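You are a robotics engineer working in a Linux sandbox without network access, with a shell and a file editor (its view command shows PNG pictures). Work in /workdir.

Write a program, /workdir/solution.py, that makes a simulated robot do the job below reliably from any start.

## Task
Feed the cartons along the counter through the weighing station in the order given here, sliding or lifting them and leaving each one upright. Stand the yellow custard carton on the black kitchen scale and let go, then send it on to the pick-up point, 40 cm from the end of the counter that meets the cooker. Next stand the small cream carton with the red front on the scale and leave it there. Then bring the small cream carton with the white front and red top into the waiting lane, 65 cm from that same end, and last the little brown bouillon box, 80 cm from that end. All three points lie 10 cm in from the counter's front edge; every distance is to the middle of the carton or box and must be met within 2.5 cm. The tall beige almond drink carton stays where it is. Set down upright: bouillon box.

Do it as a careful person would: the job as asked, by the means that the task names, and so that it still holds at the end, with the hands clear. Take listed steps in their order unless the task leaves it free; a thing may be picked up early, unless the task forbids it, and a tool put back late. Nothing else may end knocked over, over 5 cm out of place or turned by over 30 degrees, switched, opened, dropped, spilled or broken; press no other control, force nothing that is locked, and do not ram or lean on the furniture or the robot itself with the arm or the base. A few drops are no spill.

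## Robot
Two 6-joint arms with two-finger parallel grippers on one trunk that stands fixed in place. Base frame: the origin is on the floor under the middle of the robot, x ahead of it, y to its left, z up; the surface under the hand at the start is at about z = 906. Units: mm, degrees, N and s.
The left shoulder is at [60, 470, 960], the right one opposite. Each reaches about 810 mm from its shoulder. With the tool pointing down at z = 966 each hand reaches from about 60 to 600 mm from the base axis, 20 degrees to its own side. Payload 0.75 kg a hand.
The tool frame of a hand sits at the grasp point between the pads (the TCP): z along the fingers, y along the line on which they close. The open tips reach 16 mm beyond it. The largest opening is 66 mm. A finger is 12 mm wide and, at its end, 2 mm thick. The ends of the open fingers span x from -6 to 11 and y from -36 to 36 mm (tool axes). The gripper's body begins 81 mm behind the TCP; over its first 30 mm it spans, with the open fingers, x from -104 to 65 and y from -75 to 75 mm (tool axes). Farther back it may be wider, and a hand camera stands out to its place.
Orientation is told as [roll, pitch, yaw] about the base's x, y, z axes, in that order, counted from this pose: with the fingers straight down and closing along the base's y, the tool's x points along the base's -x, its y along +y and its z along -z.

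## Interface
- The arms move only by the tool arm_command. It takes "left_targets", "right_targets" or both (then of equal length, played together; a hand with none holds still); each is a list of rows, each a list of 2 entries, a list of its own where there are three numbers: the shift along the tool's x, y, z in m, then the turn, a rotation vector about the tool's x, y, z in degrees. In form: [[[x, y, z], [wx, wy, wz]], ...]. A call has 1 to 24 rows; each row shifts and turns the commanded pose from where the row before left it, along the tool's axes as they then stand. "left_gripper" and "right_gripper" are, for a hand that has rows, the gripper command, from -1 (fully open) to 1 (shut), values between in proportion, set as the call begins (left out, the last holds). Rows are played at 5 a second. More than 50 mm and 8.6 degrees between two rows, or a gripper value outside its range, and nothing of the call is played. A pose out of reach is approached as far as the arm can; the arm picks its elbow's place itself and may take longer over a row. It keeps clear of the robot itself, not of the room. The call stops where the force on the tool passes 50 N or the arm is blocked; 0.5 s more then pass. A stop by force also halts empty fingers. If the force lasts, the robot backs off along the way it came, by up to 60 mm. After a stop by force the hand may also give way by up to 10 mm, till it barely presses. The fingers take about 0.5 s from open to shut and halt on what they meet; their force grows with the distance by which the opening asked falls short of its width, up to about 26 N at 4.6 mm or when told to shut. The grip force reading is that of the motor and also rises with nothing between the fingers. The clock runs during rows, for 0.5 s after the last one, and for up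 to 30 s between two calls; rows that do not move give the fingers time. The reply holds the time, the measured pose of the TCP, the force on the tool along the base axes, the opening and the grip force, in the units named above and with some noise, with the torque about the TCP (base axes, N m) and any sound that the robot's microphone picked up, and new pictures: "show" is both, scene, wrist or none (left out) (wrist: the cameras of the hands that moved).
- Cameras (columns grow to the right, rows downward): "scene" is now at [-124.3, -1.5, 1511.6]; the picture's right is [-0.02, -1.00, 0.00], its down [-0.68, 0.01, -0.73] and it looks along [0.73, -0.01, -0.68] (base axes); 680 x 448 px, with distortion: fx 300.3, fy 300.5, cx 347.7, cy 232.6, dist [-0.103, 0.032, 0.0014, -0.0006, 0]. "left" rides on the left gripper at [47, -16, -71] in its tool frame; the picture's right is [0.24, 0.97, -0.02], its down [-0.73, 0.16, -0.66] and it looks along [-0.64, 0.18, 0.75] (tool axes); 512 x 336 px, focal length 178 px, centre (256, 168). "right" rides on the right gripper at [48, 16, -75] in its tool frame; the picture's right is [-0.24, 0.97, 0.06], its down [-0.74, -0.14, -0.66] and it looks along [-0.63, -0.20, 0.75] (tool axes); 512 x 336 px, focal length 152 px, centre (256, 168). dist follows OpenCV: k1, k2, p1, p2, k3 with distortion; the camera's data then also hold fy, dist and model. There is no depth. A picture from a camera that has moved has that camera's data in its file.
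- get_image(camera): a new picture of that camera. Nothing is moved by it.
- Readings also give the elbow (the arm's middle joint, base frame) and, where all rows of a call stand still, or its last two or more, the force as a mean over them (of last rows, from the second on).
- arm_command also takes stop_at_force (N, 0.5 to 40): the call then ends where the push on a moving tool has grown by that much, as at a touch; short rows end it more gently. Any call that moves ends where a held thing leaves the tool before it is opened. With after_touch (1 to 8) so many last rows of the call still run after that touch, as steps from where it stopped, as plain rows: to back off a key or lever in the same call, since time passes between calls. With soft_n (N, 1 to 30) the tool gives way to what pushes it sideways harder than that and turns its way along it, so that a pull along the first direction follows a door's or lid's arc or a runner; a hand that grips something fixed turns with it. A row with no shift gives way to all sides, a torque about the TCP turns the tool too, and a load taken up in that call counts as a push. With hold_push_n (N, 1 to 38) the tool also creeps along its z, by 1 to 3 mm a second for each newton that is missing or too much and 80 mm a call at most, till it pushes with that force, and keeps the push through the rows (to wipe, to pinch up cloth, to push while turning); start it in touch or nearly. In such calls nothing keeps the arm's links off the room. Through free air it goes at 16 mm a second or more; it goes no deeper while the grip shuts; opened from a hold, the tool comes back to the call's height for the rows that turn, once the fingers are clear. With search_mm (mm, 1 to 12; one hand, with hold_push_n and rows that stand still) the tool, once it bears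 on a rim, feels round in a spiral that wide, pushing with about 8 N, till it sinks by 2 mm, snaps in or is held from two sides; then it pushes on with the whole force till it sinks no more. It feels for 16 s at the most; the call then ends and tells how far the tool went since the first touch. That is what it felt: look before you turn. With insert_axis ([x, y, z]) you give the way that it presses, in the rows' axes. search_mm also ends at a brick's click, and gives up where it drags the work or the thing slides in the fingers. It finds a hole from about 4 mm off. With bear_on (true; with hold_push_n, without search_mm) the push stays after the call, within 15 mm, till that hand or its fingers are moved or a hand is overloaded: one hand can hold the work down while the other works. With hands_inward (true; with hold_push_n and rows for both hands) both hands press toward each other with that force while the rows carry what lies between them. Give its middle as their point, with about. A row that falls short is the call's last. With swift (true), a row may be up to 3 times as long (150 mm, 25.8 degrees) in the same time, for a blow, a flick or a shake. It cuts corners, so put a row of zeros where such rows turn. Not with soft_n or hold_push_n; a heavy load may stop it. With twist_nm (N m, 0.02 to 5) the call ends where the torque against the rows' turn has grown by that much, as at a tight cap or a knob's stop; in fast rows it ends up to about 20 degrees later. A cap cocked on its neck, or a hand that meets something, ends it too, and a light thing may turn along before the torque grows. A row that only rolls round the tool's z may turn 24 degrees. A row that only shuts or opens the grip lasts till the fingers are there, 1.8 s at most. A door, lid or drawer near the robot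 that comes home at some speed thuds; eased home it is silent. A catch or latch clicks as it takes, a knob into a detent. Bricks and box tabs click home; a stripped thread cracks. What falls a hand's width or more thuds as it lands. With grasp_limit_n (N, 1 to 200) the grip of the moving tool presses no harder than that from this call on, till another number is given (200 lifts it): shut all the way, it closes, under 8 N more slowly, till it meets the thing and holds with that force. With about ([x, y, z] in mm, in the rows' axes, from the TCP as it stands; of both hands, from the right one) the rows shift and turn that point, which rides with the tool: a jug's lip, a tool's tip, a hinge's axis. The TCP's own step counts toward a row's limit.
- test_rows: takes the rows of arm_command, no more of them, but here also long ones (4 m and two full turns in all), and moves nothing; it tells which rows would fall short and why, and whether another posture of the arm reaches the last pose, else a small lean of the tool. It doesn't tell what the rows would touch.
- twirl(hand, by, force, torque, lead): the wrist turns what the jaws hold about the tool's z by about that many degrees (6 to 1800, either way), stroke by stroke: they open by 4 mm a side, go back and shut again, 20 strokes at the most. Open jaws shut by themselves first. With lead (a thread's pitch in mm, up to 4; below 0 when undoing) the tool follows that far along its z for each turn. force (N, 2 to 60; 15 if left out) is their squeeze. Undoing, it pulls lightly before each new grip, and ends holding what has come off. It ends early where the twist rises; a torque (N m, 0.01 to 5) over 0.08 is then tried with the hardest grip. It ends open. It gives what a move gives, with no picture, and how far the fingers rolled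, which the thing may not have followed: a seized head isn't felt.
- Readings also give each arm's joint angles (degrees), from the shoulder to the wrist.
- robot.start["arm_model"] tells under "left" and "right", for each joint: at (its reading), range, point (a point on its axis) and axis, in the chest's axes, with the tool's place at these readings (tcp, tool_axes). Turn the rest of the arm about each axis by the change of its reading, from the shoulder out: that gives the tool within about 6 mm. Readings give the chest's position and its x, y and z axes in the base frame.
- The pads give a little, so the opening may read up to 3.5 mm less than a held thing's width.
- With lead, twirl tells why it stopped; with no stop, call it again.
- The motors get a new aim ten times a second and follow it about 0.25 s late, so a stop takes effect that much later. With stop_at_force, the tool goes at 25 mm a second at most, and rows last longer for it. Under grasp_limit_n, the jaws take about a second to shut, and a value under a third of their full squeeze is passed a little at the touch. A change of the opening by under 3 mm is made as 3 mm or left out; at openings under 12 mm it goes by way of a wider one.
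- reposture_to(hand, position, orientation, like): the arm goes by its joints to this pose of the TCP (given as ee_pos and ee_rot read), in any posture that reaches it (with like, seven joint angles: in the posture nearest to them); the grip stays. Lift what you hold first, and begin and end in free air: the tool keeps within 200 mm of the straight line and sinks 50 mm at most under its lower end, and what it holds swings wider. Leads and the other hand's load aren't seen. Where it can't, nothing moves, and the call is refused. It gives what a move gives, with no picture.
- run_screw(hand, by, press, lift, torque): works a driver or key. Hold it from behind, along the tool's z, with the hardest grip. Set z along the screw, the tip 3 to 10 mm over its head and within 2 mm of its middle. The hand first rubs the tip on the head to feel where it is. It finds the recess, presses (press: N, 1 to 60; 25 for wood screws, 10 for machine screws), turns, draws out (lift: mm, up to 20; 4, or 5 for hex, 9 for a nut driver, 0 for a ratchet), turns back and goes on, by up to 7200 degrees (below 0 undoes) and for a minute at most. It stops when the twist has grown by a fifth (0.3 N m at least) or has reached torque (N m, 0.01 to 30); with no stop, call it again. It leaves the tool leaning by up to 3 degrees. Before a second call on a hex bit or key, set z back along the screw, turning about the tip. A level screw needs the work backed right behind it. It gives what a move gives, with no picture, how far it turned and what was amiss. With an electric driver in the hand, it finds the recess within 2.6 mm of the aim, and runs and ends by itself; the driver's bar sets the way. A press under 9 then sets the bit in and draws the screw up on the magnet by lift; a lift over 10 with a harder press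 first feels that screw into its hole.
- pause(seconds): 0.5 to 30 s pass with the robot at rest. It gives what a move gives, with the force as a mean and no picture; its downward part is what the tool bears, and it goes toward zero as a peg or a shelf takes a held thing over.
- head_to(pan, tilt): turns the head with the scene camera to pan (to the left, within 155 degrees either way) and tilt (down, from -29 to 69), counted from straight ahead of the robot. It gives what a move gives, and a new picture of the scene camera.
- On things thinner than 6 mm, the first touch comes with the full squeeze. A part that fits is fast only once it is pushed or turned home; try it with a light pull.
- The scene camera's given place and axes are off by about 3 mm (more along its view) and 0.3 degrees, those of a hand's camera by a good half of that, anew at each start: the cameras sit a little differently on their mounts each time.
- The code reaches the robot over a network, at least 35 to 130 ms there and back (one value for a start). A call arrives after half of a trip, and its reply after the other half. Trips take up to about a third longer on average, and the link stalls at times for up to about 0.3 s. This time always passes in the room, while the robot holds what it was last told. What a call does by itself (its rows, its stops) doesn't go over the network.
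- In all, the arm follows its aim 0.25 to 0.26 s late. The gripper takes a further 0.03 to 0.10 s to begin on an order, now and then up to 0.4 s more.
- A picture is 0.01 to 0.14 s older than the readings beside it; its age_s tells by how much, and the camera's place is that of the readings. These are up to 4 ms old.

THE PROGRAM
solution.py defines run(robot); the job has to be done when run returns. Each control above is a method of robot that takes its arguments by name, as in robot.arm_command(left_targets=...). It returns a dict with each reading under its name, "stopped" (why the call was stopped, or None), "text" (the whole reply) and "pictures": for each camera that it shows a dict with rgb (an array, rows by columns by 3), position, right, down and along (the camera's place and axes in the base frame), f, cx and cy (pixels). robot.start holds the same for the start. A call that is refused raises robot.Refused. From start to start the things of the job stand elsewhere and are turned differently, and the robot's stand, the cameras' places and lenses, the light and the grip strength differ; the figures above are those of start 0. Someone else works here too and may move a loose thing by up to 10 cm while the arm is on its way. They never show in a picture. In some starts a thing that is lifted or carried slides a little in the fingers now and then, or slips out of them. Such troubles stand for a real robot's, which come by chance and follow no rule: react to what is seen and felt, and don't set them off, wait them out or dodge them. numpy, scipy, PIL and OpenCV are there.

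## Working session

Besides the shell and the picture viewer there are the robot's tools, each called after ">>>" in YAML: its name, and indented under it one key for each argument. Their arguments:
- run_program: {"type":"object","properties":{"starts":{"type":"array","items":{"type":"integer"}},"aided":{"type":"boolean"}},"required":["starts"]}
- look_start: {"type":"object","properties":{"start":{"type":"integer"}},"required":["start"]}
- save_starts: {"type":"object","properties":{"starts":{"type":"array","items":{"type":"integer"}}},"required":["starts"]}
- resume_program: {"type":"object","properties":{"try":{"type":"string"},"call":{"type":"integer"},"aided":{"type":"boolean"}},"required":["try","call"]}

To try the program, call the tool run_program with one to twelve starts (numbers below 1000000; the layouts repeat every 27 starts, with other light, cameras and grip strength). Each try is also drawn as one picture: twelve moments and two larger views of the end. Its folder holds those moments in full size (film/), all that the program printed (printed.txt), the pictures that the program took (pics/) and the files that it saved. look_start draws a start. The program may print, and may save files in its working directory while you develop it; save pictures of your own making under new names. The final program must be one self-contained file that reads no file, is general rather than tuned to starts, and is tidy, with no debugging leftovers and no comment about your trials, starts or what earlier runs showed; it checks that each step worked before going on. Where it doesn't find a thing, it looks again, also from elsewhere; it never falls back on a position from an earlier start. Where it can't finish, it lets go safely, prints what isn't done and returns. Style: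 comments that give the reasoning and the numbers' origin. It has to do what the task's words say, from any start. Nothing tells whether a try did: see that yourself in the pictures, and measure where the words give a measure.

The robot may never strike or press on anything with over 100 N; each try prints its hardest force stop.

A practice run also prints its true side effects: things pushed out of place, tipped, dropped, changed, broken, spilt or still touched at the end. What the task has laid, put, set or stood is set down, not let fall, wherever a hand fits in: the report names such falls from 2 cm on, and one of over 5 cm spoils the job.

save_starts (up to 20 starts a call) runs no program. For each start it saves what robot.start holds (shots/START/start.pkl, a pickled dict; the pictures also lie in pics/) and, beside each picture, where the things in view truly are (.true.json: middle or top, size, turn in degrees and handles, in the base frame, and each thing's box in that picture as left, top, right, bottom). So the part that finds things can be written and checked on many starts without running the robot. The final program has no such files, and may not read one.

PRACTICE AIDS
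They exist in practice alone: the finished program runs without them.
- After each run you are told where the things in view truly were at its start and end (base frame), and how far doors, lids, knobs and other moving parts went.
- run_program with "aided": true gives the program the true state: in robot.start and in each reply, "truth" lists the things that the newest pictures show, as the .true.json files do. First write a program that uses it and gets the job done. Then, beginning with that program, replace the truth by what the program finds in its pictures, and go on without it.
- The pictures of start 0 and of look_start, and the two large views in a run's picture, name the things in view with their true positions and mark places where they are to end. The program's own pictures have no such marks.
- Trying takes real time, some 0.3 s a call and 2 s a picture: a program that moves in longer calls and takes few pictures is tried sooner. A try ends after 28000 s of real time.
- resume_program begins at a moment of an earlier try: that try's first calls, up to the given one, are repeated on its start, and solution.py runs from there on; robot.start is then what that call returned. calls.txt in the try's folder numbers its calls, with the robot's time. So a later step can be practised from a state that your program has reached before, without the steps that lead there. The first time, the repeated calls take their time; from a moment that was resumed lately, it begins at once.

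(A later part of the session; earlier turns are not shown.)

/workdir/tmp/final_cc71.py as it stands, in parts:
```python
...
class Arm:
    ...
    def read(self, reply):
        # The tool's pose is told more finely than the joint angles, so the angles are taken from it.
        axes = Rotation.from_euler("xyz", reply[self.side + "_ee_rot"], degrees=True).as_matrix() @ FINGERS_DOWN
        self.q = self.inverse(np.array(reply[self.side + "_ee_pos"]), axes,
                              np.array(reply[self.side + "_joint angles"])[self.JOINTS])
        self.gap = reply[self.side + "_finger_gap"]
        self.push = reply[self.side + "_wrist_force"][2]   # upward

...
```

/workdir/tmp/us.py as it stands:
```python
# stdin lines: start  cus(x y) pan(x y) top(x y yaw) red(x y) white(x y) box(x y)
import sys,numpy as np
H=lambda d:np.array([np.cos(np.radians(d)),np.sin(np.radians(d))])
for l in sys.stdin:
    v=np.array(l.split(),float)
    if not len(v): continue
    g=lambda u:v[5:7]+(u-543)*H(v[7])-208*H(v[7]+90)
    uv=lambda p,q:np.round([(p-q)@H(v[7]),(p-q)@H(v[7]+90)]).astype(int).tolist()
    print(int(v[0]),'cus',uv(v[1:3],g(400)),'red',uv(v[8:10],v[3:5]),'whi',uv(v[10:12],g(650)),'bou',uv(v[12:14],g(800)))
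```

>>> run_program:
  starts: [424,425,426,427,428,429,430,431,432,433,434,436]

```text
start 424: the program ran to its end; ended at 249 s after 113 calls; force stops 0; side effects: none; picture: runs/047_start424/film.png
truly, at the start (base frame, mm): custard carton middle [520.0, -504.0, 978.0], turned -116.0 degrees; kitchen scale pan top [618.0, -317.0, 929.0], turned -78.0 degrees; counter worktop top [589.0, -362.0, 911.0], turned -97.0 degrees; light cream carton middle [493.0, -592.0, 978.0], turned 21.0 degrees; light cream carton middle [455.0, -712.0, 978.0], turned 61.0 degrees; bouillon box middle [370.0, -759.0, 947.0], turned -97.0 degrees; saucepan lid middle [515.0, 362.0, 1047.0], turned -7.0 degrees; saucepan middle [598.0, 352.0, 980.0], turned -7.0 degrees; cooker front right knob middle [357.0, 417.0, 834.0], turned to 0.0 degrees (shut 0.0, open 160.0); cooker back right knob middle [370.0, 533.0, 834.0], turned to 0.0 degrees (shut 0.0, open 160.0); lid middle [520.0, -504.0, 1042.0], turned -116.0 degrees; cooker oven dial middle [343.0, 302.0, 834.0], turned to 0.0 degrees (shut 0.0, open 260.0); cooker back left knob middle [384.0, 648.0, 834.0], turned to 0.0 degrees (shut 0.0, open 160.0); lid middle [493.0, -592.0, 1042.0], turned 21.0 degrees; cooker hood light button middle [523.0, 376.0, 1514.0], slid to -0.0 (shut 0.0, open 2.0); cooker hood low fan button middle [517.0, 327.0, 1514.0], slid to -0.0 (shut 0.0, open 2.0)
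truly, at the end (base frame, mm): custard carton middle [391.0, -198.0, 978.0], turned -81.0 degrees; kitchen scale pan top [618.0, -317.0, 929.0], turned -78.0 degrees; counter worktop top [589.0, -362.0, 911.0], turned -97.0 degrees; light cream carton middle [622.0, -315.0, 996.0], turned 36.0 degrees; light cream carton middle [364.0, -441.0, 978.0], turned 98.0 degrees; bouillon box middle [348.0, -589.0, 947.0], turned -71.0 degrees; cooker back left knob middle [384.0, 648.0, 834.0], turned to 0.0 degrees (shut 0.0, open 160.0); cooker back right knob middle [370.0, 533.0, 834.0], turned to 0.0 degrees (shut 0.0, open 160.0); lid middle [364.0, -441.0, 1042.0], turned 98.0 degrees; mug middle [-5.0, -994.0, 959.0], turned 40.0 degrees; cooker front left knob middle [398.0, 763.0, 834.0], turned to 0.0 degrees (shut 0.0, open 160.0); cooker front right knob middle [357.0, 417.0, 834.0], turned to 0.0 degrees (shut 0.0, open 160.0); saucepan lid middle [515.0, 362.0, 1047.0], turned -7.0 degrees
truly, parts that move: cooker front right knob turns from 0 (shut) to 160 (open) degrees: 0 at the start, 0 to 0 on the way, 0 at the end; cooker back right knob turns from 0 (shut) to 160 (open) degrees: 0 at the start, 0 to 0 on the way, 0 at the end; cooker oven dial turns from 0 (shut) to 260 (open) degrees: 0 at the start, 0 to 0 on the way, 0 at the end; cooker back left knob turns from 0 (shut) to 160 (open) degrees: 0 at the start, 0 to 0 on the way, 0 at the end; cooker hood light button slides from 0 (shut) to 2 (open) mm: -0 at the start, -0 to -0 on the way, -0 at the end; cooker hood low fan button slides from 0 (shut) to 2 (open) mm: -0 at the start, -0 to -0 on the way, -0 at the end; cooker front left knob turns from 0 (shut) to 160 (open) degrees: 0 at the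 start, 0 to 0 on the way, 0 at the end; blender speed dial turns from 0 (shut) to 120 (open) degrees: 0 at the start, 0 to 0 on the way, 0 at the end

start 425: the program ran to its end; ended at 267 s after 110 calls; force stops 0; side effects: none; picture: runs/047_start425/film.png
truly, at the start (base frame, mm): custard carton middle [579.0, -165.0, 977.0], turned -93.0 degrees; kitchen scale pan top [634.0, -6.0, 928.0], turned -102.0 degrees; counter worktop top [627.0, -8.0, 910.0], turned -83.0 degrees; light cream carton middle [596.0, -314.0, 977.0], turned -172.0 degrees; light cream carton middle [562.0, -452.0, 977.0], turned 172.0 degrees; bouillon box middle [438.0, -503.0, 946.0], turned -83.0 degrees; lid middle [562.0, -452.0, 1041.0], turned 172.0 degrees; saucepan lid middle [389.0, 680.0, 1046.0], turned 7.0 degrees; lid middle [596.0, -314.0, 1041.0], turned -172.0 degrees; saucepan middle [471.0, 689.0, 979.0], turned 7.0 degrees; wooden spatula middle [702.0, 433.0, 1068.0], turned 143.0 degrees; slotted spoon middle [688.0, 381.0, 1081.0], turned -157.0 degrees; lid middle [579.0, -165.0, 1041.0], turned -93.0 degrees; blender speed dial middle [703.0, -388.0, 995.0], turned to 0.0 degrees (shut 0.0, open 120.0); cooker oven dial middle [235.0, 581.0, 833.0], turned to 0.0 degrees (shut 0.0, open 260.0); whisk middle [735.0, 435.0, 1064.0], turned 124.0 degrees
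truly, at the end (base frame, mm): custard carton middle [402.0, 105.0, 977.0], turned -64.0 degrees; kitchen scale pan top [634.0, -6.0, 928.0], turned -102.0 degrees; counter worktop top [627.0, -8.0, 910.0], turned -83.0 degrees; light cream carton middle [625.0, -13.0, 995.0], turned -118.0 degrees; light cream carton middle [430.0, -142.0, 977.0], turned -148.0 degrees; bouillon box middle [447.0, -290.0, 946.0], turned -58.0 degrees; saucepan lid middle [389.0, 680.0, 1046.0], turned 7.0 degrees; mug middle [179.0, -752.0, 958.0], turned 57.0 degrees; saucepan middle [471.0, 689.0, 979.0], turned 7.0 degrees; sponge middle [-21.0, -884.0, 927.0]; cooker oven dial middle [235.0, 581.0, 833.0], turned to 0.0 degrees (shut 0.0, open 260.0); cooker front right knob middle [222.0, 697.0, 833.0], turned to 0.0 degrees (shut 0.0, open 160.0); kettle switch middle [120.0, -985.0, 948.0], turned to 0.0 degrees (shut 0.0, open 14.0); cooker back right knob middle [209.0, 812.0, 833.0], turned to 0.0 degrees (shut 0.0, open 160.0); kettle lid middle [183.0, -1076.0, 1125.0], turned to -0.0 degrees (shut 0.0, open 82.0)
truly, parts that move: blender speed dial turns from 0 (shut) to 120 (open) degrees: 0 at the start, 0 to 0 on the way, 0 at the end; cooker oven dial turns from 0 (shut) to 260 (open) degrees: 0 at the start, 0 to 0 on the way, 0 at the end; cooker front right knob turns from 0 (shut) to 160 (open) degrees: 0 at the start, 0 to 0 on the way, 0 at the end; cooker back right knob turns from 0 (shut) to 160 (open) degrees: 0 at the start, 0 to 0 on the way, 0 at the end; kitchen scale tare button slides from 0 (shut) to 2 (open) mm: -0 at the start, -0 to -0 on the way, -0 at the end; top counter drawer slides from 0 (shut) to 475 (open) mm: 0 at the start, 0 to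 0 on the way, 0 at the end; microwave door turns from 0 (shut) to 100 (open) degrees: 0 at the start, 0 to 0 on the way, 0 at the end; kettle switch turns from 0 (shut) to 14 (open) degrees: 0 at the start, 0 to 0 on the way, 0 at the end

start 426: the program ran to its end; ended at 238 s after 111 calls; force stops 0; side effects: none; picture: runs/047_start426/film.png
truly, at the start (base frame, mm): custard carton middle [481.0, -367.0, 976.0], turned -101.0 degrees; kitchen scale pan top [562.0, -203.0, 927.0], turned -103.0 degrees; counter worktop top [590.0, -285.0, 909.0], turned -88.0 degrees; light cream carton middle [470.0, -505.0, 976.0], turned -31.0 degrees; light cream carton middle [439.0, -620.0, 976.0], turned -1.0 degrees; bouillon box middle [328.0, -654.0, 945.0], turned -88.0 degrees; saucepan lid middle [407.0, 418.0, 1045.0], turned 2.0 degrees; saucepan middle [490.0, 421.0, 978.0], turned 2.0 degrees; lid middle [481.0, -367.0, 1040.0], turned -101.0 degrees; lid middle [470.0, -505.0, 1040.0], turned -31.0 degrees; kitchen scale tare button middle [448.0, -233.0, 928.0], slid to -0.0 (shut 0.0, open 2.0); cooker front right knob middle [242.0, 449.0, 832.0], turned to 0.0 degrees (shut 0.0, open 160.0); cooker back right knob middle [238.0, 565.0, 832.0], turned to 0.0 degrees (shut 0.0, open 160.0); cooker oven dial middle [246.0, 333.0, 832.0], turned to 0.0 degrees (shut 0.0, open 260.0); wooden spatula middle [615.0, 151.0, 1067.0], turned -176.0 degrees; whisk middle [639.0, 175.0, 1063.0], turned 165.0 degrees
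truly, at the end (base frame, mm): custard carton middle [371.0, -148.0, 976.0], turned -100.0 degrees; kitchen scale pan top [562.0, -203.0, 927.0], turned -103.0 degrees; counter worktop top [590.0, -285.0, 909.0], turned -88.0 degrees; light cream carton middle [562.0, -202.0, 994.0], turned -13.0 degrees; light cream carton middle [381.0, -395.0, 976.0], turned 33.0 degrees; bouillon box middle [392.0, -548.0, 945.0], turned -63.0 degrees; saucepan lid middle [407.0, 418.0, 1045.0], turned 2.0 degrees; cooker back right knob middle [238.0, 565.0, 832.0], turned to 0.0 degrees (shut 0.0, open 160.0); cooker back left knob middle [234.0, 681.0, 832.0], turned to 0.0 degrees (shut 0.0, open 160.0); saucepan middle [490.0, 421.0, 978.0], turned 2.0 degrees; cooker front right knob middle [242.0, 449.0, 832.0], turned to 0.0 degrees (shut 0.0, open 160.0); cooker front left knob middle [230.0, 797.0, 832.0], turned to 0.0 degrees (shut 0.0, open 160.0); cooker oven dial middle [246.0, 333.0, 832.0], turned to 0.0 degrees (shut 0.0, open 260.0); lid middle [381.0, -395.0, 1040.0], turned 33.0 degrees
truly, parts that move: kitchen scale tare button slides from 0 (shut) to 2 (open) mm: -0 at the start, -0 to -0 on the way, -0 at the end; cooker front right knob turns from 0 (shut) to 160 (open) degrees: 0 at the start, 0 to 0 on the way, 0 at the end; cooker back right knob turns from 0 (shut) to 160 (open) degrees: 0 at the start, 0 to 0 on the way, 0 at the end; cooker oven dial turns from 0 (shut) to 260 (open) degrees: 0 at the start, 0 to 0 on the way, 0 at the end; cooker back left knob turns from 0 (shut) to 160 (open) degrees: 0 at the start, 0 to 0 on the way, 0 at the end; cooker front left knob turns from 0 (shut) to 160 (open) degrees: 0 at the start, 0 to 0 on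 the way, 0 at the end; blender speed dial turns from 0 (shut) to 120 (open) degrees: 0 at the start, 0 to 0 on the way, 0 at the end; top counter drawer slides from 0 (shut) to 475 (open) mm: 0 at the start, 0 to 0 on the way, 0 at the end

start 427: the program ran to its end; ended at 254 s after 113 calls; force stops 0; side effects: none; picture: runs/047_start427/film.png
truly, at the start (base frame, mm): custard carton middle [637.0, -292.0, 983.0], turned -93.0 degrees; kitchen scale pan top [702.0, -120.0, 934.0], turned -96.0 degrees; counter worktop top [679.0, -147.0, 916.0], turned -84.0 degrees; light cream carton middle [629.0, -424.0, 983.0], turned 113.0 degrees; light cream carton middle [604.0, -509.0, 983.0], turned 120.0 degrees; bouillon box middle [538.0, -589.0, 952.0], turned -84.0 degrees; saucepan lid middle [449.0, 543.0, 1052.0], turned 6.0 degrees; saucepan middle [531.0, 552.0, 985.0], turned 6.0 degrees; cooker oven dial middle [294.0, 447.0, 839.0], turned to 0.0 degrees (shut 0.0, open 260.0); lid middle [629.0, -424.0, 1047.0], turned 113.0 degrees; lid middle [604.0, -509.0, 1047.0], turned 120.0 degrees; cooker front right knob middle [282.0, 562.0, 839.0], turned to 0.0 degrees (shut 0.0, open 160.0); lid middle [637.0, -292.0, 1047.0], turned -93.0 degrees; cooker back right knob middle [270.0, 678.0, 839.0], turned to 0.0 degrees (shut 0.0, open 160.0)
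truly, at the end (base frame, mm): custard carton middle [454.0, -31.0, 983.0], turned -56.0 degrees; kitchen scale pan top [702.0, -120.0, 934.0], turned -96.0 degrees; counter worktop top [679.0, -147.0, 916.0], turned -84.0 degrees; light cream carton middle [694.0, -124.0, 1001.0], turned 160.0 degrees; light cream carton middle [481.0, -275.0, 983.0], turned 149.0 degrees; bouillon box middle [492.0, -422.0, 952.0], turned -59.0 degrees; saucepan lid middle [449.0, 543.0, 1052.0], turned 6.0 degrees; saucepan middle [531.0, 552.0, 985.0], turned 6.0 degrees; mug middle [204.0, -900.0, 964.0], turned 47.0 degrees; cooker front right knob middle [282.0, 562.0, 839.0], turned to 0.0 degrees (shut 0.0, open 160.0); cooker back right knob middle [270.0, 678.0, 839.0], turned to 0.0 degrees (shut 0.0, open 160.0); sponge middle [19.0, -949.0, 933.0]; cooker oven dial middle [294.0, 447.0, 839.0], turned to 0.0 degrees (shut 0.0, open 260.0); cooker back left knob middle [258.0, 794.0, 839.0], turned to 0.0 degrees (shut 0.0, open 160.0)
truly, parts that move: cooker oven dial turns from 0 (shut) to 260 (open) degrees: 0 at the start, 0 to 0 on the way, 0 at the end; cooker front right knob turns from 0 (shut) to 160 (open) degrees: 0 at the start, 0 to 0 on the way, 0 at the end; cooker back right knob turns from 0 (shut) to 160 (open) degrees: 0 at the start, 0 to 0 on the way, 0 at the end; cooker back left knob turns from 0 (shut) to 160 (open) degrees: 0 at the start, 0 to 0 on the way, 0 at the end; kitchen scale tare button slides from 0 (shut) to 2 (open) mm: -0 at the start, -0 to -0 on the way, -0 at the end; top counter drawer slides from 0 (shut) to 475 (open) mm: 0 at the start, 0 to 0 on the way, 0 at the end; blender speed dial turns from 0 (shut) to 120 (open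) degrees: 0 at the start, 0 to 0 on the way, 0 at the end

start 428: the program ran to its end; ended at 283 s after 130 calls; force stops 0; side effects: none; picture: runs/047_start428/film.png
truly, at the start (base frame, mm): custard carton middle [517.0, -202.0, 971.0], turned -82.0 degrees; kitchen scale pan top [576.0, -20.0, 922.0], turned -74.0 degrees; counter worktop top [559.0, -46.0, 905.0], turned -90.0 degrees; light cream carton middle [512.0, -314.0, 971.0], turned -130.0 degrees; light cream carton middle [478.0, -421.0, 971.0], turned 114.0 degrees; bouillon box middle [385.0, -472.0, 940.0], turned -90.0 degrees; lid middle [478.0, -421.0, 1035.0], turned 114.0 degrees; lid middle [512.0, -314.0, 1035.0], turned -130.0 degrees; saucepan lid middle [403.0, 665.0, 1040.0], turned 0.0 degrees; saucepan middle [487.0, 664.0, 973.0], turned 0.0 degrees; lid middle [517.0, -202.0, 1035.0], turned -82.0 degrees; slotted spoon middle [652.0, 377.0, 1075.0], turned 178.0 degrees; wooden spatula middle [686.0, 419.0, 1062.0], turned 118.0 degrees; blender speed dial middle [650.0, -391.0, 989.0], turned to 0.0 degrees (shut 0.0, open 120.0); wooden spoon middle [690.0, 328.0, 1063.0], turned -108.0 degrees; whisk middle [718.0, 407.0, 1058.0], turned 99.0 degrees
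truly, at the end (base frame, mm): custard carton middle [350.0, 95.0, 971.0], turned -49.0 degrees; kitchen scale pan top [576.0, -20.0, 922.0], turned -74.0 degrees; counter worktop top [559.0, -46.0, 905.0], turned -90.0 degrees; light cream carton middle [571.0, -26.0, 989.0], turned -100.0 degrees; light cream carton middle [347.0, -154.0, 971.0], turned 154.0 degrees; bouillon box middle [347.0, -304.0, 940.0], turned -91.0 degrees; saucepan lid middle [403.0, 665.0, 1040.0], turned 0.0 degrees; mug middle [56.0, -794.0, 952.0], turned 37.0 degrees; saucepan middle [487.0, 664.0, 973.0], turned 0.0 degrees; cooker oven dial middle [239.0, 585.0, 828.0], turned to 0.0 degrees (shut 0.0, open 260.0); cooker front right knob middle [240.0, 702.0, 828.0], turned to 0.0 degrees (shut 0.0, open 160.0); sponge middle [-182.0, -773.0, 921.0]; kettle switch middle [-60.0, -957.0, 942.0], turned to 0.0 degrees (shut 0.0, open 14.0); kettle lid middle [-8.0, -1054.0, 1119.0], turned to -0.0 degrees (shut 0.0, open 82.0); cooker back right knob middle [240.0, 818.0, 828.0], turned to 0.0 degrees (shut 0.0, open 160.0); kettle middle [-36.0, -1054.0, 1018.0], turned 180.0 degrees
truly, parts that move: blender speed dial turns from 0 (shut) to 120 (open) degrees: 0 at the start, 0 to 0 on the way, 0 at the end; cooker oven dial turns from 0 (shut) to 260 (open) degrees: 0 at the start, 0 to 0 on the way, 0 at the end; cooker front right knob turns from 0 (shut) to 160 (open) degrees: 0 at the start, 0 to 0 on the way, 0 at the end; kitchen scale tare button slides from 0 (shut) to 2 (open) mm: -0 at the start, -0 to -0 on the way, -0 at the end; cooker back right knob turns from 0 (shut) to 160 (open) degrees: 0 at the start, 0 to 0 on the way, 0 at the end; top counter drawer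 slides from 0 (shut) to 475 (open) mm: 0 at the start, 0 to 0 on the way, 0 at the end; microwave door turns from 0 (shut) to 100 (open) degrees: 0 at the start, 0 to 0 on the way, 0 at the end; kettle switch turns from 0 (shut) to 14 (open) degrees: 0 at the start, 0 to 0 on the way, 0 at the end
The right arm stopped while moving the white-fronted cream carton: stopped in row 5 (right hand): the held thing left the tool; the commanded pose is now the measured one

start 429: the program ran to its end; ended at 251 s after 116 calls; force stops 0; side effects: none; picture: runs/047_start429/film.png
truly, at the start (base frame, mm): custard carton middle [598.0, -261.0, 982.0], turned -64.0 degrees; kitchen scale pan top [659.0, -108.0, 934.0], turned -92.0 degrees; counter worktop top [653.0, -108.0, 916.0], turned -83.0 degrees; light cream carton middle [591.0, -417.0, 982.0], turned -143.0 degrees; light cream carton middle [584.0, -546.0, 982.0], turned 67.0 degrees; bouillon box middle [480.0, -611.0, 952.0], turned -83.0 degrees; saucepan lid middle [413.0, 579.0, 1051.0], turned 7.0 degrees; saucepan middle [496.0, 588.0, 984.0], turned 7.0 degrees; lid middle [591.0, -417.0, 1047.0], turned -143.0 degrees; cooker oven dial middle [260.0, 480.0, 839.0], turned to 0.0 degrees (shut 0.0, open 260.0); lid middle [584.0, -546.0, 1047.0], turned 67.0 degrees; cooker front right knob middle [246.0, 596.0, 839.0], turned to 0.0 degrees (shut 0.0, open 160.0); wooden spatula middle [732.0, 366.0, 1073.0], turned 141.0 degrees; lid middle [598.0, -261.0, 1047.0], turned -64.0 degrees; slotted spoon middle [718.0, 314.0, 1087.0], turned -159.0 degrees; whisk middle [766.0, 368.0, 1070.0], turned 122.0 degrees
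truly, at the end (base frame, mm): custard carton middle [426.0, 3.0, 982.0], turned -49.0 degrees; kitchen scale pan top [659.0, -108.0, 934.0], turned -92.0 degrees; counter worktop top [653.0, -108.0, 916.0], turned -83.0 degrees; light cream carton middle [649.0, -112.0, 1000.0], turned -117.0 degrees; light cream carton middle [453.0, -238.0, 982.0], turned 105.0 degrees; bouillon box middle [479.0, -392.0, 952.0], turned -57.0 degrees; saucepan lid middle [413.0, 579.0, 1051.0], turned 7.0 degrees; saucepan middle [496.0, 588.0, 984.0], turned 7.0 degrees; cooker front right knob middle [246.0, 596.0, 839.0], turned to 0.0 degrees (shut 0.0, open 160.0); sponge middle [28.0, -912.0, 932.0]; mug middle [162.0, -906.0, 963.0], turned 67.0 degrees; cooker back right knob middle [233.0, 711.0, 839.0], turned to 0.0 degrees (shut 0.0, open 160.0); cooker oven dial middle [260.0, 480.0, 839.0], turned to 0.0 degrees (shut 0.0, open 260.0); cooker back left knob middle [219.0, 827.0, 839.0], turned to 0.0 degrees (shut 0.0, open 160.0)
truly, parts that move: cooker oven dial turns from 0 (shut) to 260 (open) degrees: 0 at the start, 0 to 0 on the way, 0 at the end; cooker front right knob turns from 0 (shut) to 160 (open) degrees: 0 at the start, 0 to 0 on the way, 0 at the end; cooker back right knob turns from 0 (shut) to 160 (open) degrees: 0 at the start, 0 to 0 on the way, 0 at the end; cooker back left knob turns from 0 (shut) to 160 (open) degrees: 0 at the start, 0 to 0 on the way, 0 at the end; kitchen scale tare button slides from 0 (shut) to 2 (open) mm: -0 at the start, -0 to -0 on the way, -0 at the end; top counter drawer slides from 0 (shut) to 475 (open) mm: 0 at the start, 0 to 0 on the way, 0 at the end; blender speed dial turns from 0 (shut) to 120 (open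) degrees: 0 at the start, 0 to 0 on the way, 0 at the end; microwave door turns from 0 (shut) to 100 (open) degrees: 0 at the start, 0 to 0 on the way, 0 at the end

start 430: the program ran to its end; ended at 246 s after 111 calls; force stops 0; side effects: none; picture: runs/047_start430/film.png
truly, at the start (base frame, mm): custard carton middle [467.0, -428.0, 976.0], turned -87.0 degrees; kitchen scale pan top [607.0, -268.0, 927.0], turned -113.0 degrees; counter worktop top [578.0, -314.0, 909.0], turned -96.0 degrees; light cream carton middle [476.0, -574.0, 976.0], turned -111.0 degrees; light cream carton middle [426.0, -673.0, 976.0], turned -49.0 degrees; bouillon box middle [273.0, -685.0, 945.0], turned -96.0 degrees; lid middle [467.0, -428.0, 1040.0], turned -87.0 degrees; saucepan lid middle [495.0, 408.0, 1044.0], turned -6.0 degrees; lid middle [476.0, -574.0, 1040.0], turned -111.0 degrees; saucepan middle [577.0, 400.0, 978.0], turned -6.0 degrees; lid middle [426.0, -673.0, 1040.0], turned -49.0 degrees; cooker front right knob middle [336.0, 461.0, 832.0], turned to 0.0 degrees (shut 0.0, open 160.0); cooker back right knob middle [348.0, 577.0, 832.0], turned to 0.0 degrees (shut 0.0, open 160.0); cooker oven dial middle [323.0, 346.0, 832.0], turned to 0.0 degrees (shut 0.0, open 260.0); blender speed dial middle [545.0, -655.0, 994.0], turned to 0.0 degrees (shut 0.0, open 120.0); cooker back left knob middle [360.0, 693.0, 832.0], turned to 0.0 degrees (shut 0.0, open 160.0)
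truly, at the end (base frame, mm): custard carton middle [381.0, -154.0, 976.0], turned -87.0 degrees; kitchen scale pan top [607.0, -268.0, 927.0], turned -113.0 degrees; counter worktop top [578.0, -314.0, 909.0], turned -96.0 degrees; light cream carton middle [611.0, -265.0, 994.0], turned -84.0 degrees; light cream carton middle [357.0, -401.0, 976.0], turned -14.0 degrees; bouillon box middle [341.0, -549.0, 945.0], turned -71.0 degrees; cooker back right knob middle [348.0, 577.0, 832.0], turned to 0.0 degrees (shut 0.0, open 160.0); saucepan lid middle [495.0, 408.0, 1044.0], turned -6.0 degrees; cooker back left knob middle [360.0, 693.0, 832.0], turned to 0.0 degrees (shut 0.0, open 160.0); cooker front right knob middle [336.0, 461.0, 832.0], turned to 0.0 degrees (shut 0.0, open 160.0); mug middle [-83.0, -975.0, 957.0], turned -39.0 degrees; lid middle [357.0, -401.0, 1040.0], turned -14.0 degrees; cooker front left knob middle [372.0, 808.0, 832.0], turned to 0.0 degrees (shut 0.0, open 160.0); saucepan middle [577.0, 400.0, 978.0], turned -6.0 degrees
truly, parts that move: cooker front right knob turns from 0 (shut) to 160 (open) degrees: 0 at the start, 0 to 0 on the way, 0 at the end; cooker back right knob turns from 0 (shut) to 160 (open) degrees: 0 at the start, 0 to 0 on the way, 0 at the end; cooker oven dial turns from 0 (shut) to 260 (open) degrees: 0 at the start, 0 to 0 on the way, 0 at the end; blender speed dial turns from 0 (shut) to 120 (open) degrees: 0 at the start, 0 to 0 on the way, 0 at the end; cooker back left knob turns from 0 (shut) to 160 (open) degrees: 0 at the start, 0 to 0 on the way, 0 at the end; cooker front left knob turns from 0 (shut) to 160 (open) degrees: 0 at the start, 0 to 0 on the way, 0 at the end; kitchen scale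 tare button slides from 0 (shut) to 2 (open) mm: -0 at the start, -0 to -0 on the way, -0 at the end; top counter drawer slides from 0 (shut) to 475 (open) mm: 0 at the start, 0 to 0 on the way, 0 at the end

start 431: the program ran to its end; ended at 250 s after 115 calls; force stops 0; side effects: none; picture: runs/047_start431/film.png
truly, at the start (base frame, mm): custard carton middle [662.0, -284.0, 986.0], turned -102.0 degrees; kitchen scale pan top [705.0, -136.0, 938.0], turned -93.0 degrees; counter worktop top [622.0, -225.0, 920.0], turned -87.0 degrees; light cream carton middle [686.0, -452.0, 986.0], turned 68.0 degrees; light cream carton middle [632.0, -576.0, 986.0], turned 88.0 degrees; bouillon box middle [495.0, -625.0, 956.0], turned -87.0 degrees; saucepan lid middle [433.0, 478.0, 1055.0], turned 3.0 degrees; saucepan middle [516.0, 481.0, 988.0], turned 3.0 degrees; cooker front right knob middle [268.0, 507.0, 843.0], turned to 0.0 degrees (shut 0.0, open 160.0); cooker oven dial middle [273.0, 391.0, 843.0], turned to 0.0 degrees (shut 0.0, open 260.0); cooker back right knob middle [263.0, 623.0, 843.0], turned to 0.0 degrees (shut 0.0, open 160.0); lid middle [662.0, -284.0, 1051.0], turned -102.0 degrees; kitchen scale tare button middle [598.0, -185.0, 939.0], slid to -0.0 (shut 0.0, open 2.0); cooker back left knob middle [257.0, 739.0, 843.0], turned to 0.0 degrees (shut 0.0, open 160.0); lid middle [686.0, -452.0, 1051.0], turned 68.0 degrees; lid middle [632.0, -576.0, 1051.0], turned 88.0 degrees
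truly, at the end (base frame, mm): custard carton middle [401.0, -92.0, 986.0], turned -72.0 degrees; counter worktop top [622.0, -225.0, 920.0], turned -87.0 degrees; light cream carton middle [689.0, -145.0, 1004.0], turned 124.0 degrees; light cream carton middle [415.0, -339.0, 986.0], turned 119.0 degrees; bouillon box middle [420.0, -490.0, 956.0], turned -63.0 degrees; saucepan lid middle [433.0, 478.0, 1055.0], turned 3.0 degrees; cooker back right knob middle [263.0, 623.0, 843.0], turned to 0.0 degrees (shut 0.0, open 160.0); saucepan middle [516.0, 481.0, 988.0], turned 3.0 degrees; cooker front right knob middle [268.0, 507.0, 843.0], turned to 0.0 degrees (shut 0.0, open 160.0); cooker back left knob middle [257.0, 739.0, 843.0], turned to 0.0 degrees (shut 0.0, open 160.0); mug middle [162.0, -969.0, 967.0], turned 57.0 degrees; cooker oven dial middle [273.0, 391.0, 843.0], turned to 0.0 degrees (shut 0.0, open 260.0); cooker front left knob middle [252.0, 855.0, 843.0], turned to 0.0 degrees (shut 0.0, open 160.0); sponge middle [-83.0, -987.0, 936.0]
truly, parts that move: cooker front right knob turns from 0 (shut) to 160 (open) degrees: 0 at the start, 0 to 0 on the way, 0 at the end; cooker oven dial turns from 0 (shut) to 260 (open) degrees: 0 at the start, 0 to 0 on the way, 0 at the end; cooker back right knob turns from 0 (shut) to 160 (open) degrees: 0 at the start, 0 to 0 on the way, 0 at the end; kitchen scale tare button slides from 0 (shut) to 2 (open) mm: -0 at the start, -0 to -0 on the way, -0 at the end; cooker back left knob turns from 0 (shut) to 160 (open) degrees: 0 at the start, 0 to 0 on the way, 0 at the end; cooker front left knob turns from 0 (shut) to 160 (open) degrees: 0 at the start, 0 to 0 on the way, 0 at the end; top counter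 drawer slides from 0 (shut) to 475 (open) mm: 0 at the start, 0 to 0 on the way, 0 at the end; blender speed dial turns from 0 (shut) to 120 (open) degrees: 0 at the start, 0 to 0 on the way, 0 at the end

start 432: the program ran to its end; ended at 275 s after 129 calls; force stops 0; side effects: none; picture: runs/047_start432/film.png
truly, at the start (base frame, mm): custard carton middle [501.0, -180.0, 972.0], turned -93.0 degrees; kitchen scale pan top [598.0, -10.0, 923.0], turned -94.0 degrees; counter worktop top [573.0, -10.0, 906.0], turned -90.0 degrees; light cream carton middle [506.0, -311.0, 972.0], turned -34.0 degrees; light cream carton middle [479.0, -391.0, 972.0], turned -8.0 degrees; bouillon box middle [397.0, -451.0, 941.0], turned -90.0 degrees; lid middle [479.0, -391.0, 1036.0], turned -8.0 degrees; lid middle [506.0, -311.0, 1036.0], turned -34.0 degrees; saucepan lid middle [412.0, 700.0, 1041.0], turned 0.0 degrees; saucepan middle [496.0, 700.0, 974.0], turned 0.0 degrees; wooden spatula middle [699.0, 417.0, 1063.0], turned 159.0 degrees; lid middle [501.0, -180.0, 1036.0], turned -93.0 degrees; slotted spoon middle [701.0, 364.0, 1076.0], turned -141.0 degrees; blender speed dial middle [625.0, -361.0, 990.0], turned to 0.0 degrees (shut 0.0, open 120.0); whisk middle [730.0, 430.0, 1059.0], turned 140.0 degrees; cooker oven dial middle [249.0, 619.0, 828.0], turned to 0.0 degrees (shut 0.0, open 260.0)
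truly, at the end (base frame, mm): custard carton middle [363.0, 127.0, 972.0], turned -70.0 degrees; counter worktop top [573.0, -10.0, 906.0], turned -90.0 degrees; light cream carton middle [590.0, -24.0, 990.0], turned 17.0 degrees; light cream carton middle [364.0, -121.0, 972.0], turned 29.0 degrees; bouillon box middle [366.0, -269.0, 941.0], turned -91.0 degrees; mug middle [76.0, -820.0, 953.0], turned -25.0 degrees; saucepan lid middle [412.0, 700.0, 1041.0], turned 0.0 degrees; sponge middle [-127.0, -732.0, 922.0]; saucepan middle [496.0, 700.0, 974.0], turned 0.0 degrees; cooker oven dial middle [249.0, 619.0, 828.0], turned to 0.0 degrees (shut 0.0, open 260.0); kettle lid middle [13.0, -1022.0, 1120.0], turned to -0.0 degrees (shut 0.0, open 82.0); kettle switch middle [-39.0, -925.0, 943.0], turned to 0.0 degrees (shut 0.0, open 14.0); cooker front right knob middle [248.0, 735.0, 828.0], turned to 0.0 degrees (shut 0.0, open 160.0); kettle middle [-15.0, -1022.0, 1019.0], turned -180.0 degrees; cooker back right knob middle [248.0, 852.0, 828.0], turned to 0.0 degrees (shut 0.0, open 160.0); kettle base middle [17.0, -1022.0, 917.0], turned -180.0 degrees
truly, parts that move: blender speed dial turns from 0 (shut) to 120 (open) degrees: 0 at the start, 0 to 0 on the way, 0 at the end; cooker oven dial turns from 0 (shut) to 260 (open) degrees: 0 at the start, 0 to 0 on the way, 0 at the end; cooker front right knob turns from 0 (shut) to 160 (open) degrees: 0 at the start, 0 to 0 on the way, 0 at the end; cooker back right knob turns from 0 (shut) to 160 (open) degrees: 0 at the start, 0 to 0 on the way, 0 at the end; microwave door turns from 0 (shut) to 100 (open) degrees: 0 at the start, 0 to 0 on the way, 0 at the end; kitchen scale tare button slides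 from 0 (shut) to 2 (open) mm: -0 at the start, -0 to -0 on the way, -0 at the end; top counter drawer slides from 0 (shut) to 475 (open) mm: 0 at the start, 0 to 0 on the way, 0 at the end; kettle lid turns from 0 (shut) to 82 (open) degrees: -0 at the start, -0 to -0 on the way, -0 at the end
The right arm stopped while moving the white-fronted cream carton: stopped in row 4 (right hand): the held thing left the tool; the commanded pose is now the measured one

start 433: the program ran to its end; ended at 258 s after 120 calls; force stops 0; side effects: none; picture: runs/047_start433/film.png
truly, at the start (base frame, mm): custard carton middle [531.0, -215.0, 968.0], turned -98.0 degrees; kitchen scale pan top [623.0, -43.0, 920.0], turned -92.0 degrees; counter worktop top [564.0, -112.0, 902.0], turned -91.0 degrees; light cream carton middle [548.0, -318.0, 968.0], turned -54.0 degrees; light cream carton middle [493.0, -411.0, 968.0], turned 46.0 degrees; bouillon box middle [362.0, -462.0, 938.0], turned -91.0 degrees; saucepan lid middle [423.0, 602.0, 1037.0], turned -1.0 degrees; lid middle [493.0, -411.0, 1033.0], turned 46.0 degrees; saucepan middle [506.0, 600.0, 971.0], turned -1.0 degrees; lid middle [548.0, -318.0, 1033.0], turned -54.0 degrees; lid middle [531.0, -215.0, 1033.0], turned -98.0 degrees; cooker oven dial middle [258.0, 525.0, 825.0], turned to 0.0 degrees (shut 0.0, open 260.0); blender jug middle [635.0, -531.0, 1154.0], turned -59.0 degrees; cooker front right knob middle [260.0, 642.0, 825.0], turned to 0.0 degrees (shut 0.0, open 160.0); blender lid middle [622.0, -510.0, 1264.0], turned -59.0 degrees; kitchen scale tare button middle [517.0, -95.0, 921.0], slid to -0.0 (shut 0.0, open 2.0)
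truly, at the end (base frame, mm): custard carton middle [357.0, 31.0, 968.0], turned -67.0 degrees; counter worktop top [564.0, -112.0, 902.0], turned -91.0 degrees; light cream carton middle [611.0, -51.0, 986.0], turned 3.0 degrees; light cream carton middle [353.0, -217.0, 968.0], turned 101.0 degrees; bouillon box middle [347.0, -368.0, 938.0], turned -118.0 degrees; saucepan lid middle [423.0, 602.0, 1037.0], turned -1.0 degrees; mug middle [-25.0, -811.0, 949.0], turned -44.0 degrees; saucepan middle [506.0, 600.0, 971.0], turned -1.0 degrees; cooker front right knob middle [260.0, 642.0, 825.0], turned to 0.0 degrees (shut 0.0, open 160.0); cooker oven dial middle [258.0, 525.0, 825.0], turned to 0.0 degrees (shut 0.0, open 260.0); sponge middle [-190.0, -825.0, 918.0]; cooker back right knob middle [263.0, 758.0, 825.0], turned to 0.0 degrees (shut 0.0, open 160.0); kettle switch middle [-72.0, -1011.0, 940.0], turned to 0.0 degrees (shut 0.0, open 14.0); kettle lid middle [-22.0, -1109.0, 1116.0], turned to -0.0 degrees (shut 0.0, open 82.0); cooker back left knob middle [266.0, 874.0, 825.0], turned to 0.0 degrees (shut 0.0, open 160.0)
truly, parts that move: cooker oven dial turns from 0 (shut) to 260 (open) degrees: 0 at the start, 0 to 0 on the way, 0 at the end; cooker front right knob turns from 0 (shut) to 160 (open) degrees: 0 at the start, 0 to 0 on the way, 0 at the end; kitchen scale tare button slides from 0 (shut) to 2 (open) mm: -0 at the start, -0 to -0 on the way, -0 at the end; cooker back right knob turns from 0 (shut) to 160 (open) degrees: 0 at the start, 0 to 0 on the way, 0 at the end; cooker back left knob turns from 0 (shut) to 160 (open) degrees: 0 at the start, 0 to 0 on the way, 0 at the end; blender speed dial turns from 0 (shut) to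 120 (open) degrees: 0 at the start, 0 to 0 on the way, 0 at the end; top counter drawer slides from 0 (shut) to 475 (open) mm: 0 at the start, 0 to 0 on the way, 0 at the end; kettle switch turns from 0 (shut) to 14 (open) degrees: 0 at the start, 0 to 0 on the way, 0 at the end

start 434: the program ran to its end; ended at 484 s after 180 calls; force stops 0; side effects: none; picture: runs/047_start434/film.png
truly, at the start (base frame, mm): custard carton middle [675.0, -92.0, 980.0], turned -92.0 degrees; kitchen scale pan top [693.0, 78.0, 932.0], turned -82.0 degrees; counter worktop top [632.0, -15.0, 914.0], turned -84.0 degrees; light cream carton middle [675.0, -216.0, 980.0], turned -69.0 degrees; light cream carton middle [646.0, -339.0, 980.0], turned -125.0 degrees; bouillon box middle [547.0, -410.0, 950.0], turned -84.0 degrees; saucepan lid middle [404.0, 676.0, 1049.0], turned 6.0 degrees; saucepan middle [487.0, 684.0, 983.0], turned 6.0 degrees; slotted spoon middle [660.0, 431.0, 1085.0], turned 162.0 degrees; wooden spoon middle [684.0, 374.0, 1072.0], turned -123.0 degrees; wooden spatula middle [704.0, 462.0, 1071.0], turned 102.0 degrees; cooker oven dial middle [249.0, 580.0, 837.0], turned to 0.0 degrees (shut 0.0, open 260.0); whisk middle [731.0, 442.0, 1068.0], turned 84.0 degrees; utensil crock middle [710.0, 414.0, 994.0], turned -122.0 degrees; turner middle [726.0, 360.0, 1082.0], turned -92.0 degrees; lid middle [646.0, -339.0, 1045.0], turned -125.0 degrees
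truly, at the end (base frame, mm): custard carton middle [409.0, 109.0, 980.0], turned -75.0 degrees; kitchen scale pan top [693.0, 78.0, 932.0], turned -82.0 degrees; counter worktop top [632.0, -15.0, 914.0], turned -84.0 degrees; light cream carton middle [685.0, 83.0, 998.0], turned -60.0 degrees; light cream carton middle [435.0, -143.0, 980.0], turned -97.0 degrees; bouillon box middle [448.0, -290.0, 950.0], turned -111.0 degrees; saucepan lid middle [404.0, 676.0, 1049.0], turned 6.0 degrees; sponge middle [-29.0, -815.0, 930.0]; mug middle [144.0, -875.0, 961.0], turned 41.0 degrees; saucepan middle [487.0, 684.0, 983.0], turned 6.0 degrees; cooker oven dial middle [249.0, 580.0, 837.0], turned to 0.0 degrees (shut 0.0, open 260.0); cooker front right knob middle [238.0, 696.0, 837.0], turned to 0.0 degrees (shut 0.0, open 160.0); kettle switch middle [111.0, -985.0, 952.0], turned to 0.0 degrees (shut 0.0, open 14.0); kettle lid middle [172.0, -1076.0, 1128.0], turned to -0.0 degrees (shut 0.0, open 82.0)
truly, parts that move: cooker oven dial turns from 0 (shut) to 260 (open) degrees: 0 at the start, 0 to 0 on the way, 0 at the end; cooker front right knob turns from 0 (shut) to 160 (open) degrees: 0 at the start, 0 to 0 on the way, 0 at the end; cooker back right knob turns from 0 (shut) to 160 (open) degrees: 0 at the start, 0 to 0 on the way, 0 at the end; kitchen scale tare button slides from 0 (shut) to 2 (open) mm: -0 at the start, -0 to -0 on the way, -0 at the end; blender speed dial turns from 0 (shut) to 120 (open) degrees: 0 at the start, 0 to 0 on the way, 0 at the end; top counter drawer slides from 0 (shut) to 475 (open) mm: 0 at the start, 0 to 0 on the way, 0 at the end; kettle lid turns from 0 (shut) to 82 (open) degrees: -0 at the start, -0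 to -0 on the way, -0 at the end; microwave door turns from 0 (shut) to 100 (open) degrees: 0 at the start, 0 to 0 on the way, 0 at the end

start 436: the program ran to its end; ended at 389 s after 170 calls; force stops 0; side effects: none; picture: runs/047_start436/film.png
truly, at the start (base frame, mm): custard carton middle [515.0, -85.0, 971.0], turned -94.0 degrees; kitchen scale pan top [572.0, 99.0, 922.0], turned -86.0 degrees; counter worktop top [588.0, 28.0, 904.0], turned -84.0 degrees; light cream carton middle [505.0, -179.0, 971.0], turned -133.0 degrees; light cream carton middle [485.0, -331.0, 971.0], turned -26.0 degrees; bouillon box middle [352.0, -393.0, 940.0], turned -84.0 degrees; lid middle [485.0, -331.0, 1035.0], turned -26.0 degrees; lid middle [505.0, -179.0, 1035.0], turned -133.0 degrees; saucepan lid middle [361.0, 719.0, 1040.0], turned 6.0 degrees; lid middle [514.0, -85.0, 1035.0], turned -94.0 degrees; blender speed dial middle [617.0, -249.0, 989.0], turned to 0.0 degrees (shut 0.0, open 120.0); saucepan middle [444.0, 727.0, 973.0], turned 6.0 degrees; slotted spoon middle [623.0, 426.0, 1075.0], turned -169.0 degrees; wooden spatula middle [646.0, 475.0, 1062.0], turned 131.0 degrees; blender jug middle [704.0, -288.0, 1157.0], turned -99.0 degrees; cooker oven dial middle [206.0, 623.0, 827.0], turned to 0.0 degrees (shut 0.0, open 260.0)
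truly, at the end (base frame, mm): custard carton middle [365.0, 147.0, 971.0], turned -86.0 degrees; kitchen scale pan top [572.0, 99.0, 922.0], turned -86.0 degrees; counter worktop top [588.0, 28.0, 904.0], turned -84.0 degrees; light cream carton middle [571.0, 94.0, 989.0], turned -117.0 degrees; light cream carton middle [386.0, -103.0, 971.0], turned 4.0 degrees; bouillon box middle [403.0, -256.0, 940.0], turned -85.0 degrees; saucepan lid middle [361.0, 719.0, 1040.0], turned 6.0 degrees; mug middle [152.0, -766.0, 952.0], turned 47.0 degrees; sponge middle [-75.0, -771.0, 921.0]; saucepan middle [444.0, 727.0, 973.0], turned 6.0 degrees; cooker oven dial middle [206.0, 623.0, 827.0], turned to 0.0 degrees (shut 0.0, open 260.0); kettle switch middle [65.0, -942.0, 942.0], turned to 0.0 degrees (shut 0.0, open 14.0); kettle lid middle [126.0, -1033.0, 1119.0], turned to -0.0 degrees (shut 0.0, open 82.0); cooker front right knob middle [195.0, 739.0, 827.0], turned to 0.0 degrees (shut 0.0, open 160.0); kettle middle [98.0, -1035.0, 1018.0], turned -174.0 degrees; top sink unit drawer middle [32.0, -887.0, 782.0], slid to 0.0 (shut 0.0, open 475.0)
truly, parts that move: blender speed dial turns from 0 (shut) to 120 (open) degrees: 0 at the start, 0 to 0 on the way, 0 at the end; cooker oven dial turns from 0 (shut) to 260 (open) degrees: 0 at the start, 0 to 0 on the way, 0 at the end; cooker front right knob turns from 0 (shut) to 160 (open) degrees: 0 at the start, 0 to 0 on the way, 0 at the end; cooker back right knob turns from 0 (shut) to 160 (open) degrees: 0 at the start, 0 to 0 on the way, 0 at the end; kitchen scale tare button slides from 0 (shut) to 2 (open) mm: -0 at the start, -0 to -0 on the way, -0 at the end; top counter drawer slides from 0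 (shut) to 475 (open) mm: 0 at the start, 0 to 0 on the way, 0 at the end; top sink unit drawer slides from 0 (shut) to 475 (open) mm: 0 at the start, 0 to 0 on the way, 0 at the end; kettle lid turns from 0 (shut) to 82 (open) degrees: -0 at the start, -0 to -0 on the way, -0 at the end
```

```bash
cd /workdir && python3 tmp/us.py <<'EOF'
424 391 -198 618 -317 589 -362 -97 622 -315 364 -441 348 -589
425 402 105 634 -6 627 -8 -83 625 -13 430 -142 447 -290
426 371 -148 562 -203 590 -285 -88 562 -202 381 -395 392 -548
427 454 -31 702 -120 679 -147 -84 694 -124 481 -275 492 -422
428 350 95 576 -20 559 -46 -90 571 -26 347 -154 347 -304
429 426 3 659 -108 653 -108 -83 649 -112 453 -238 479 -392
430 381 -154 607 -268 578 -314 -96 611 -265 357 -401 341 -549
431 401 -92 705 -136 622 -225 -87 689 -145 415 -339 420 -490
432 363 127 598 -10 573 -10 -90 590 -24 364 -121 366 -269
433 357 31 623 -43 564 -112 -91 611 -51 353 -217 347 -368
434 409 109 693 78 632 -15 -84 685 83 435 -143 448 -290
436 365 147 572 99 588 28 -84 571 94 386 -103 403 -256
EOF
md5sum solution.py runs/047_start436/solution.py; awk 'length>120' solution.py | wc -l; wc -c runs/047*/printed.txt | awk '$1>1{print $2}'
```

```text
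424 cus [4, -9] red [-2, 4] whi [-1, -6] bou [-2, -4]
425 cus [3, -2] red [6, -10] whi [2, -4] bou [1, -5]
426 cus [-2, -6] red [-1, 0] whi [-4, -5] bou [-1, 1]
427 cus [4, -4] red [3, -8] whi [0, -2] bou [-3, -7]
428 cus [2, -1] red [6, -5] whi [1, -4] bou [1, -4]
429 cus [5, -4] red [3, -10] whi [-2, -6] bou [4, 1]
430 cus [4, -5] red [-3, 4] whi [3, -3] bou [1, -3]
431 cus [-1, -6] red [8, -16] whi [-4, -5] bou [-3, -8]
432 cus [6, -2] red [14, -8] whi [4, -1] bou [2, 1]
433 cus [4, -1] red [8, -12] whi [2, -1] bou [3, -4]
434 cus [-4, -1] red [-6, -7] whi [0, -1] bou [-3, -4]
436 cus [1, -1] red [5, -2] whi [2, -7] bou [6, -6]
cc71ed641f9057fcf157a174e9fd259f  solution.py
cc71ed641f9057fcf157a174e9fd259f  runs/047_start436/solution.py
0
runs/047_start428/printed.txt
runs/047_start432/printed.txt
total
```

View /workdir/runs/047_start432/film.png

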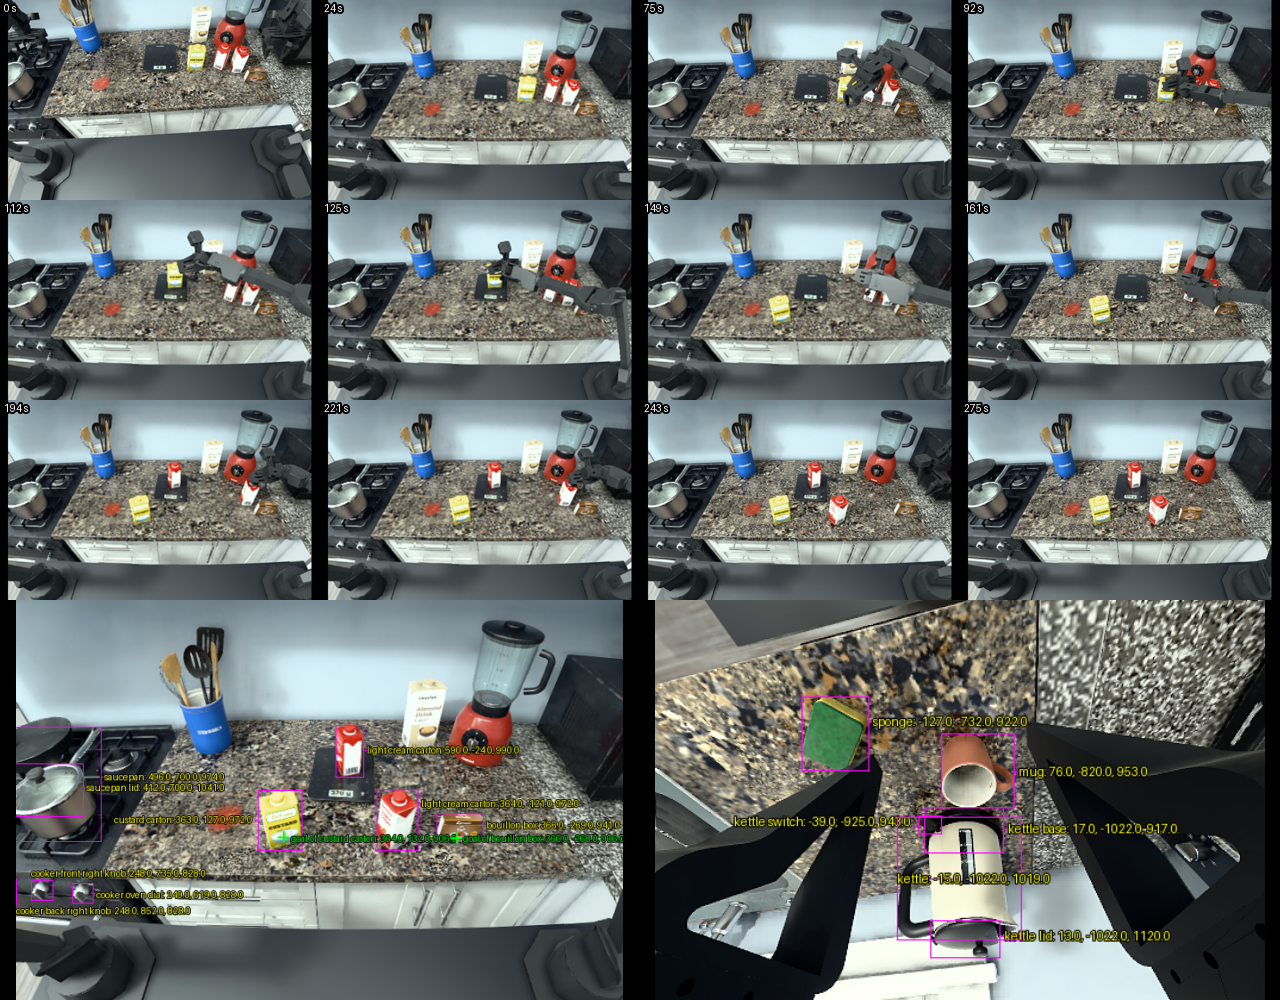

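```bash
cd /workdir && md5sum solution.py tmp/final_cc71.py && python3 -c "import ast;ast.parse(open('solution.py').read());print('parses')" && wc -l solution.py && grep -nE "open\(|imwrite|pickle|truth|np\.save|np\.load" solution.py; ls runs | tail -14
```

```text
cc71ed641f9057fcf157a174e9fd259f  solution.py
cc71ed641f9057fcf157a174e9fd259f  tmp/final_cc71.py
parses
1446 solution.py
046_start422
046_start423
047_start424
047_start425
047_start426
047_start427
047_start428
047_start429
047_start430
047_start431
047_start432
047_start433
047_start434
047_start436
```

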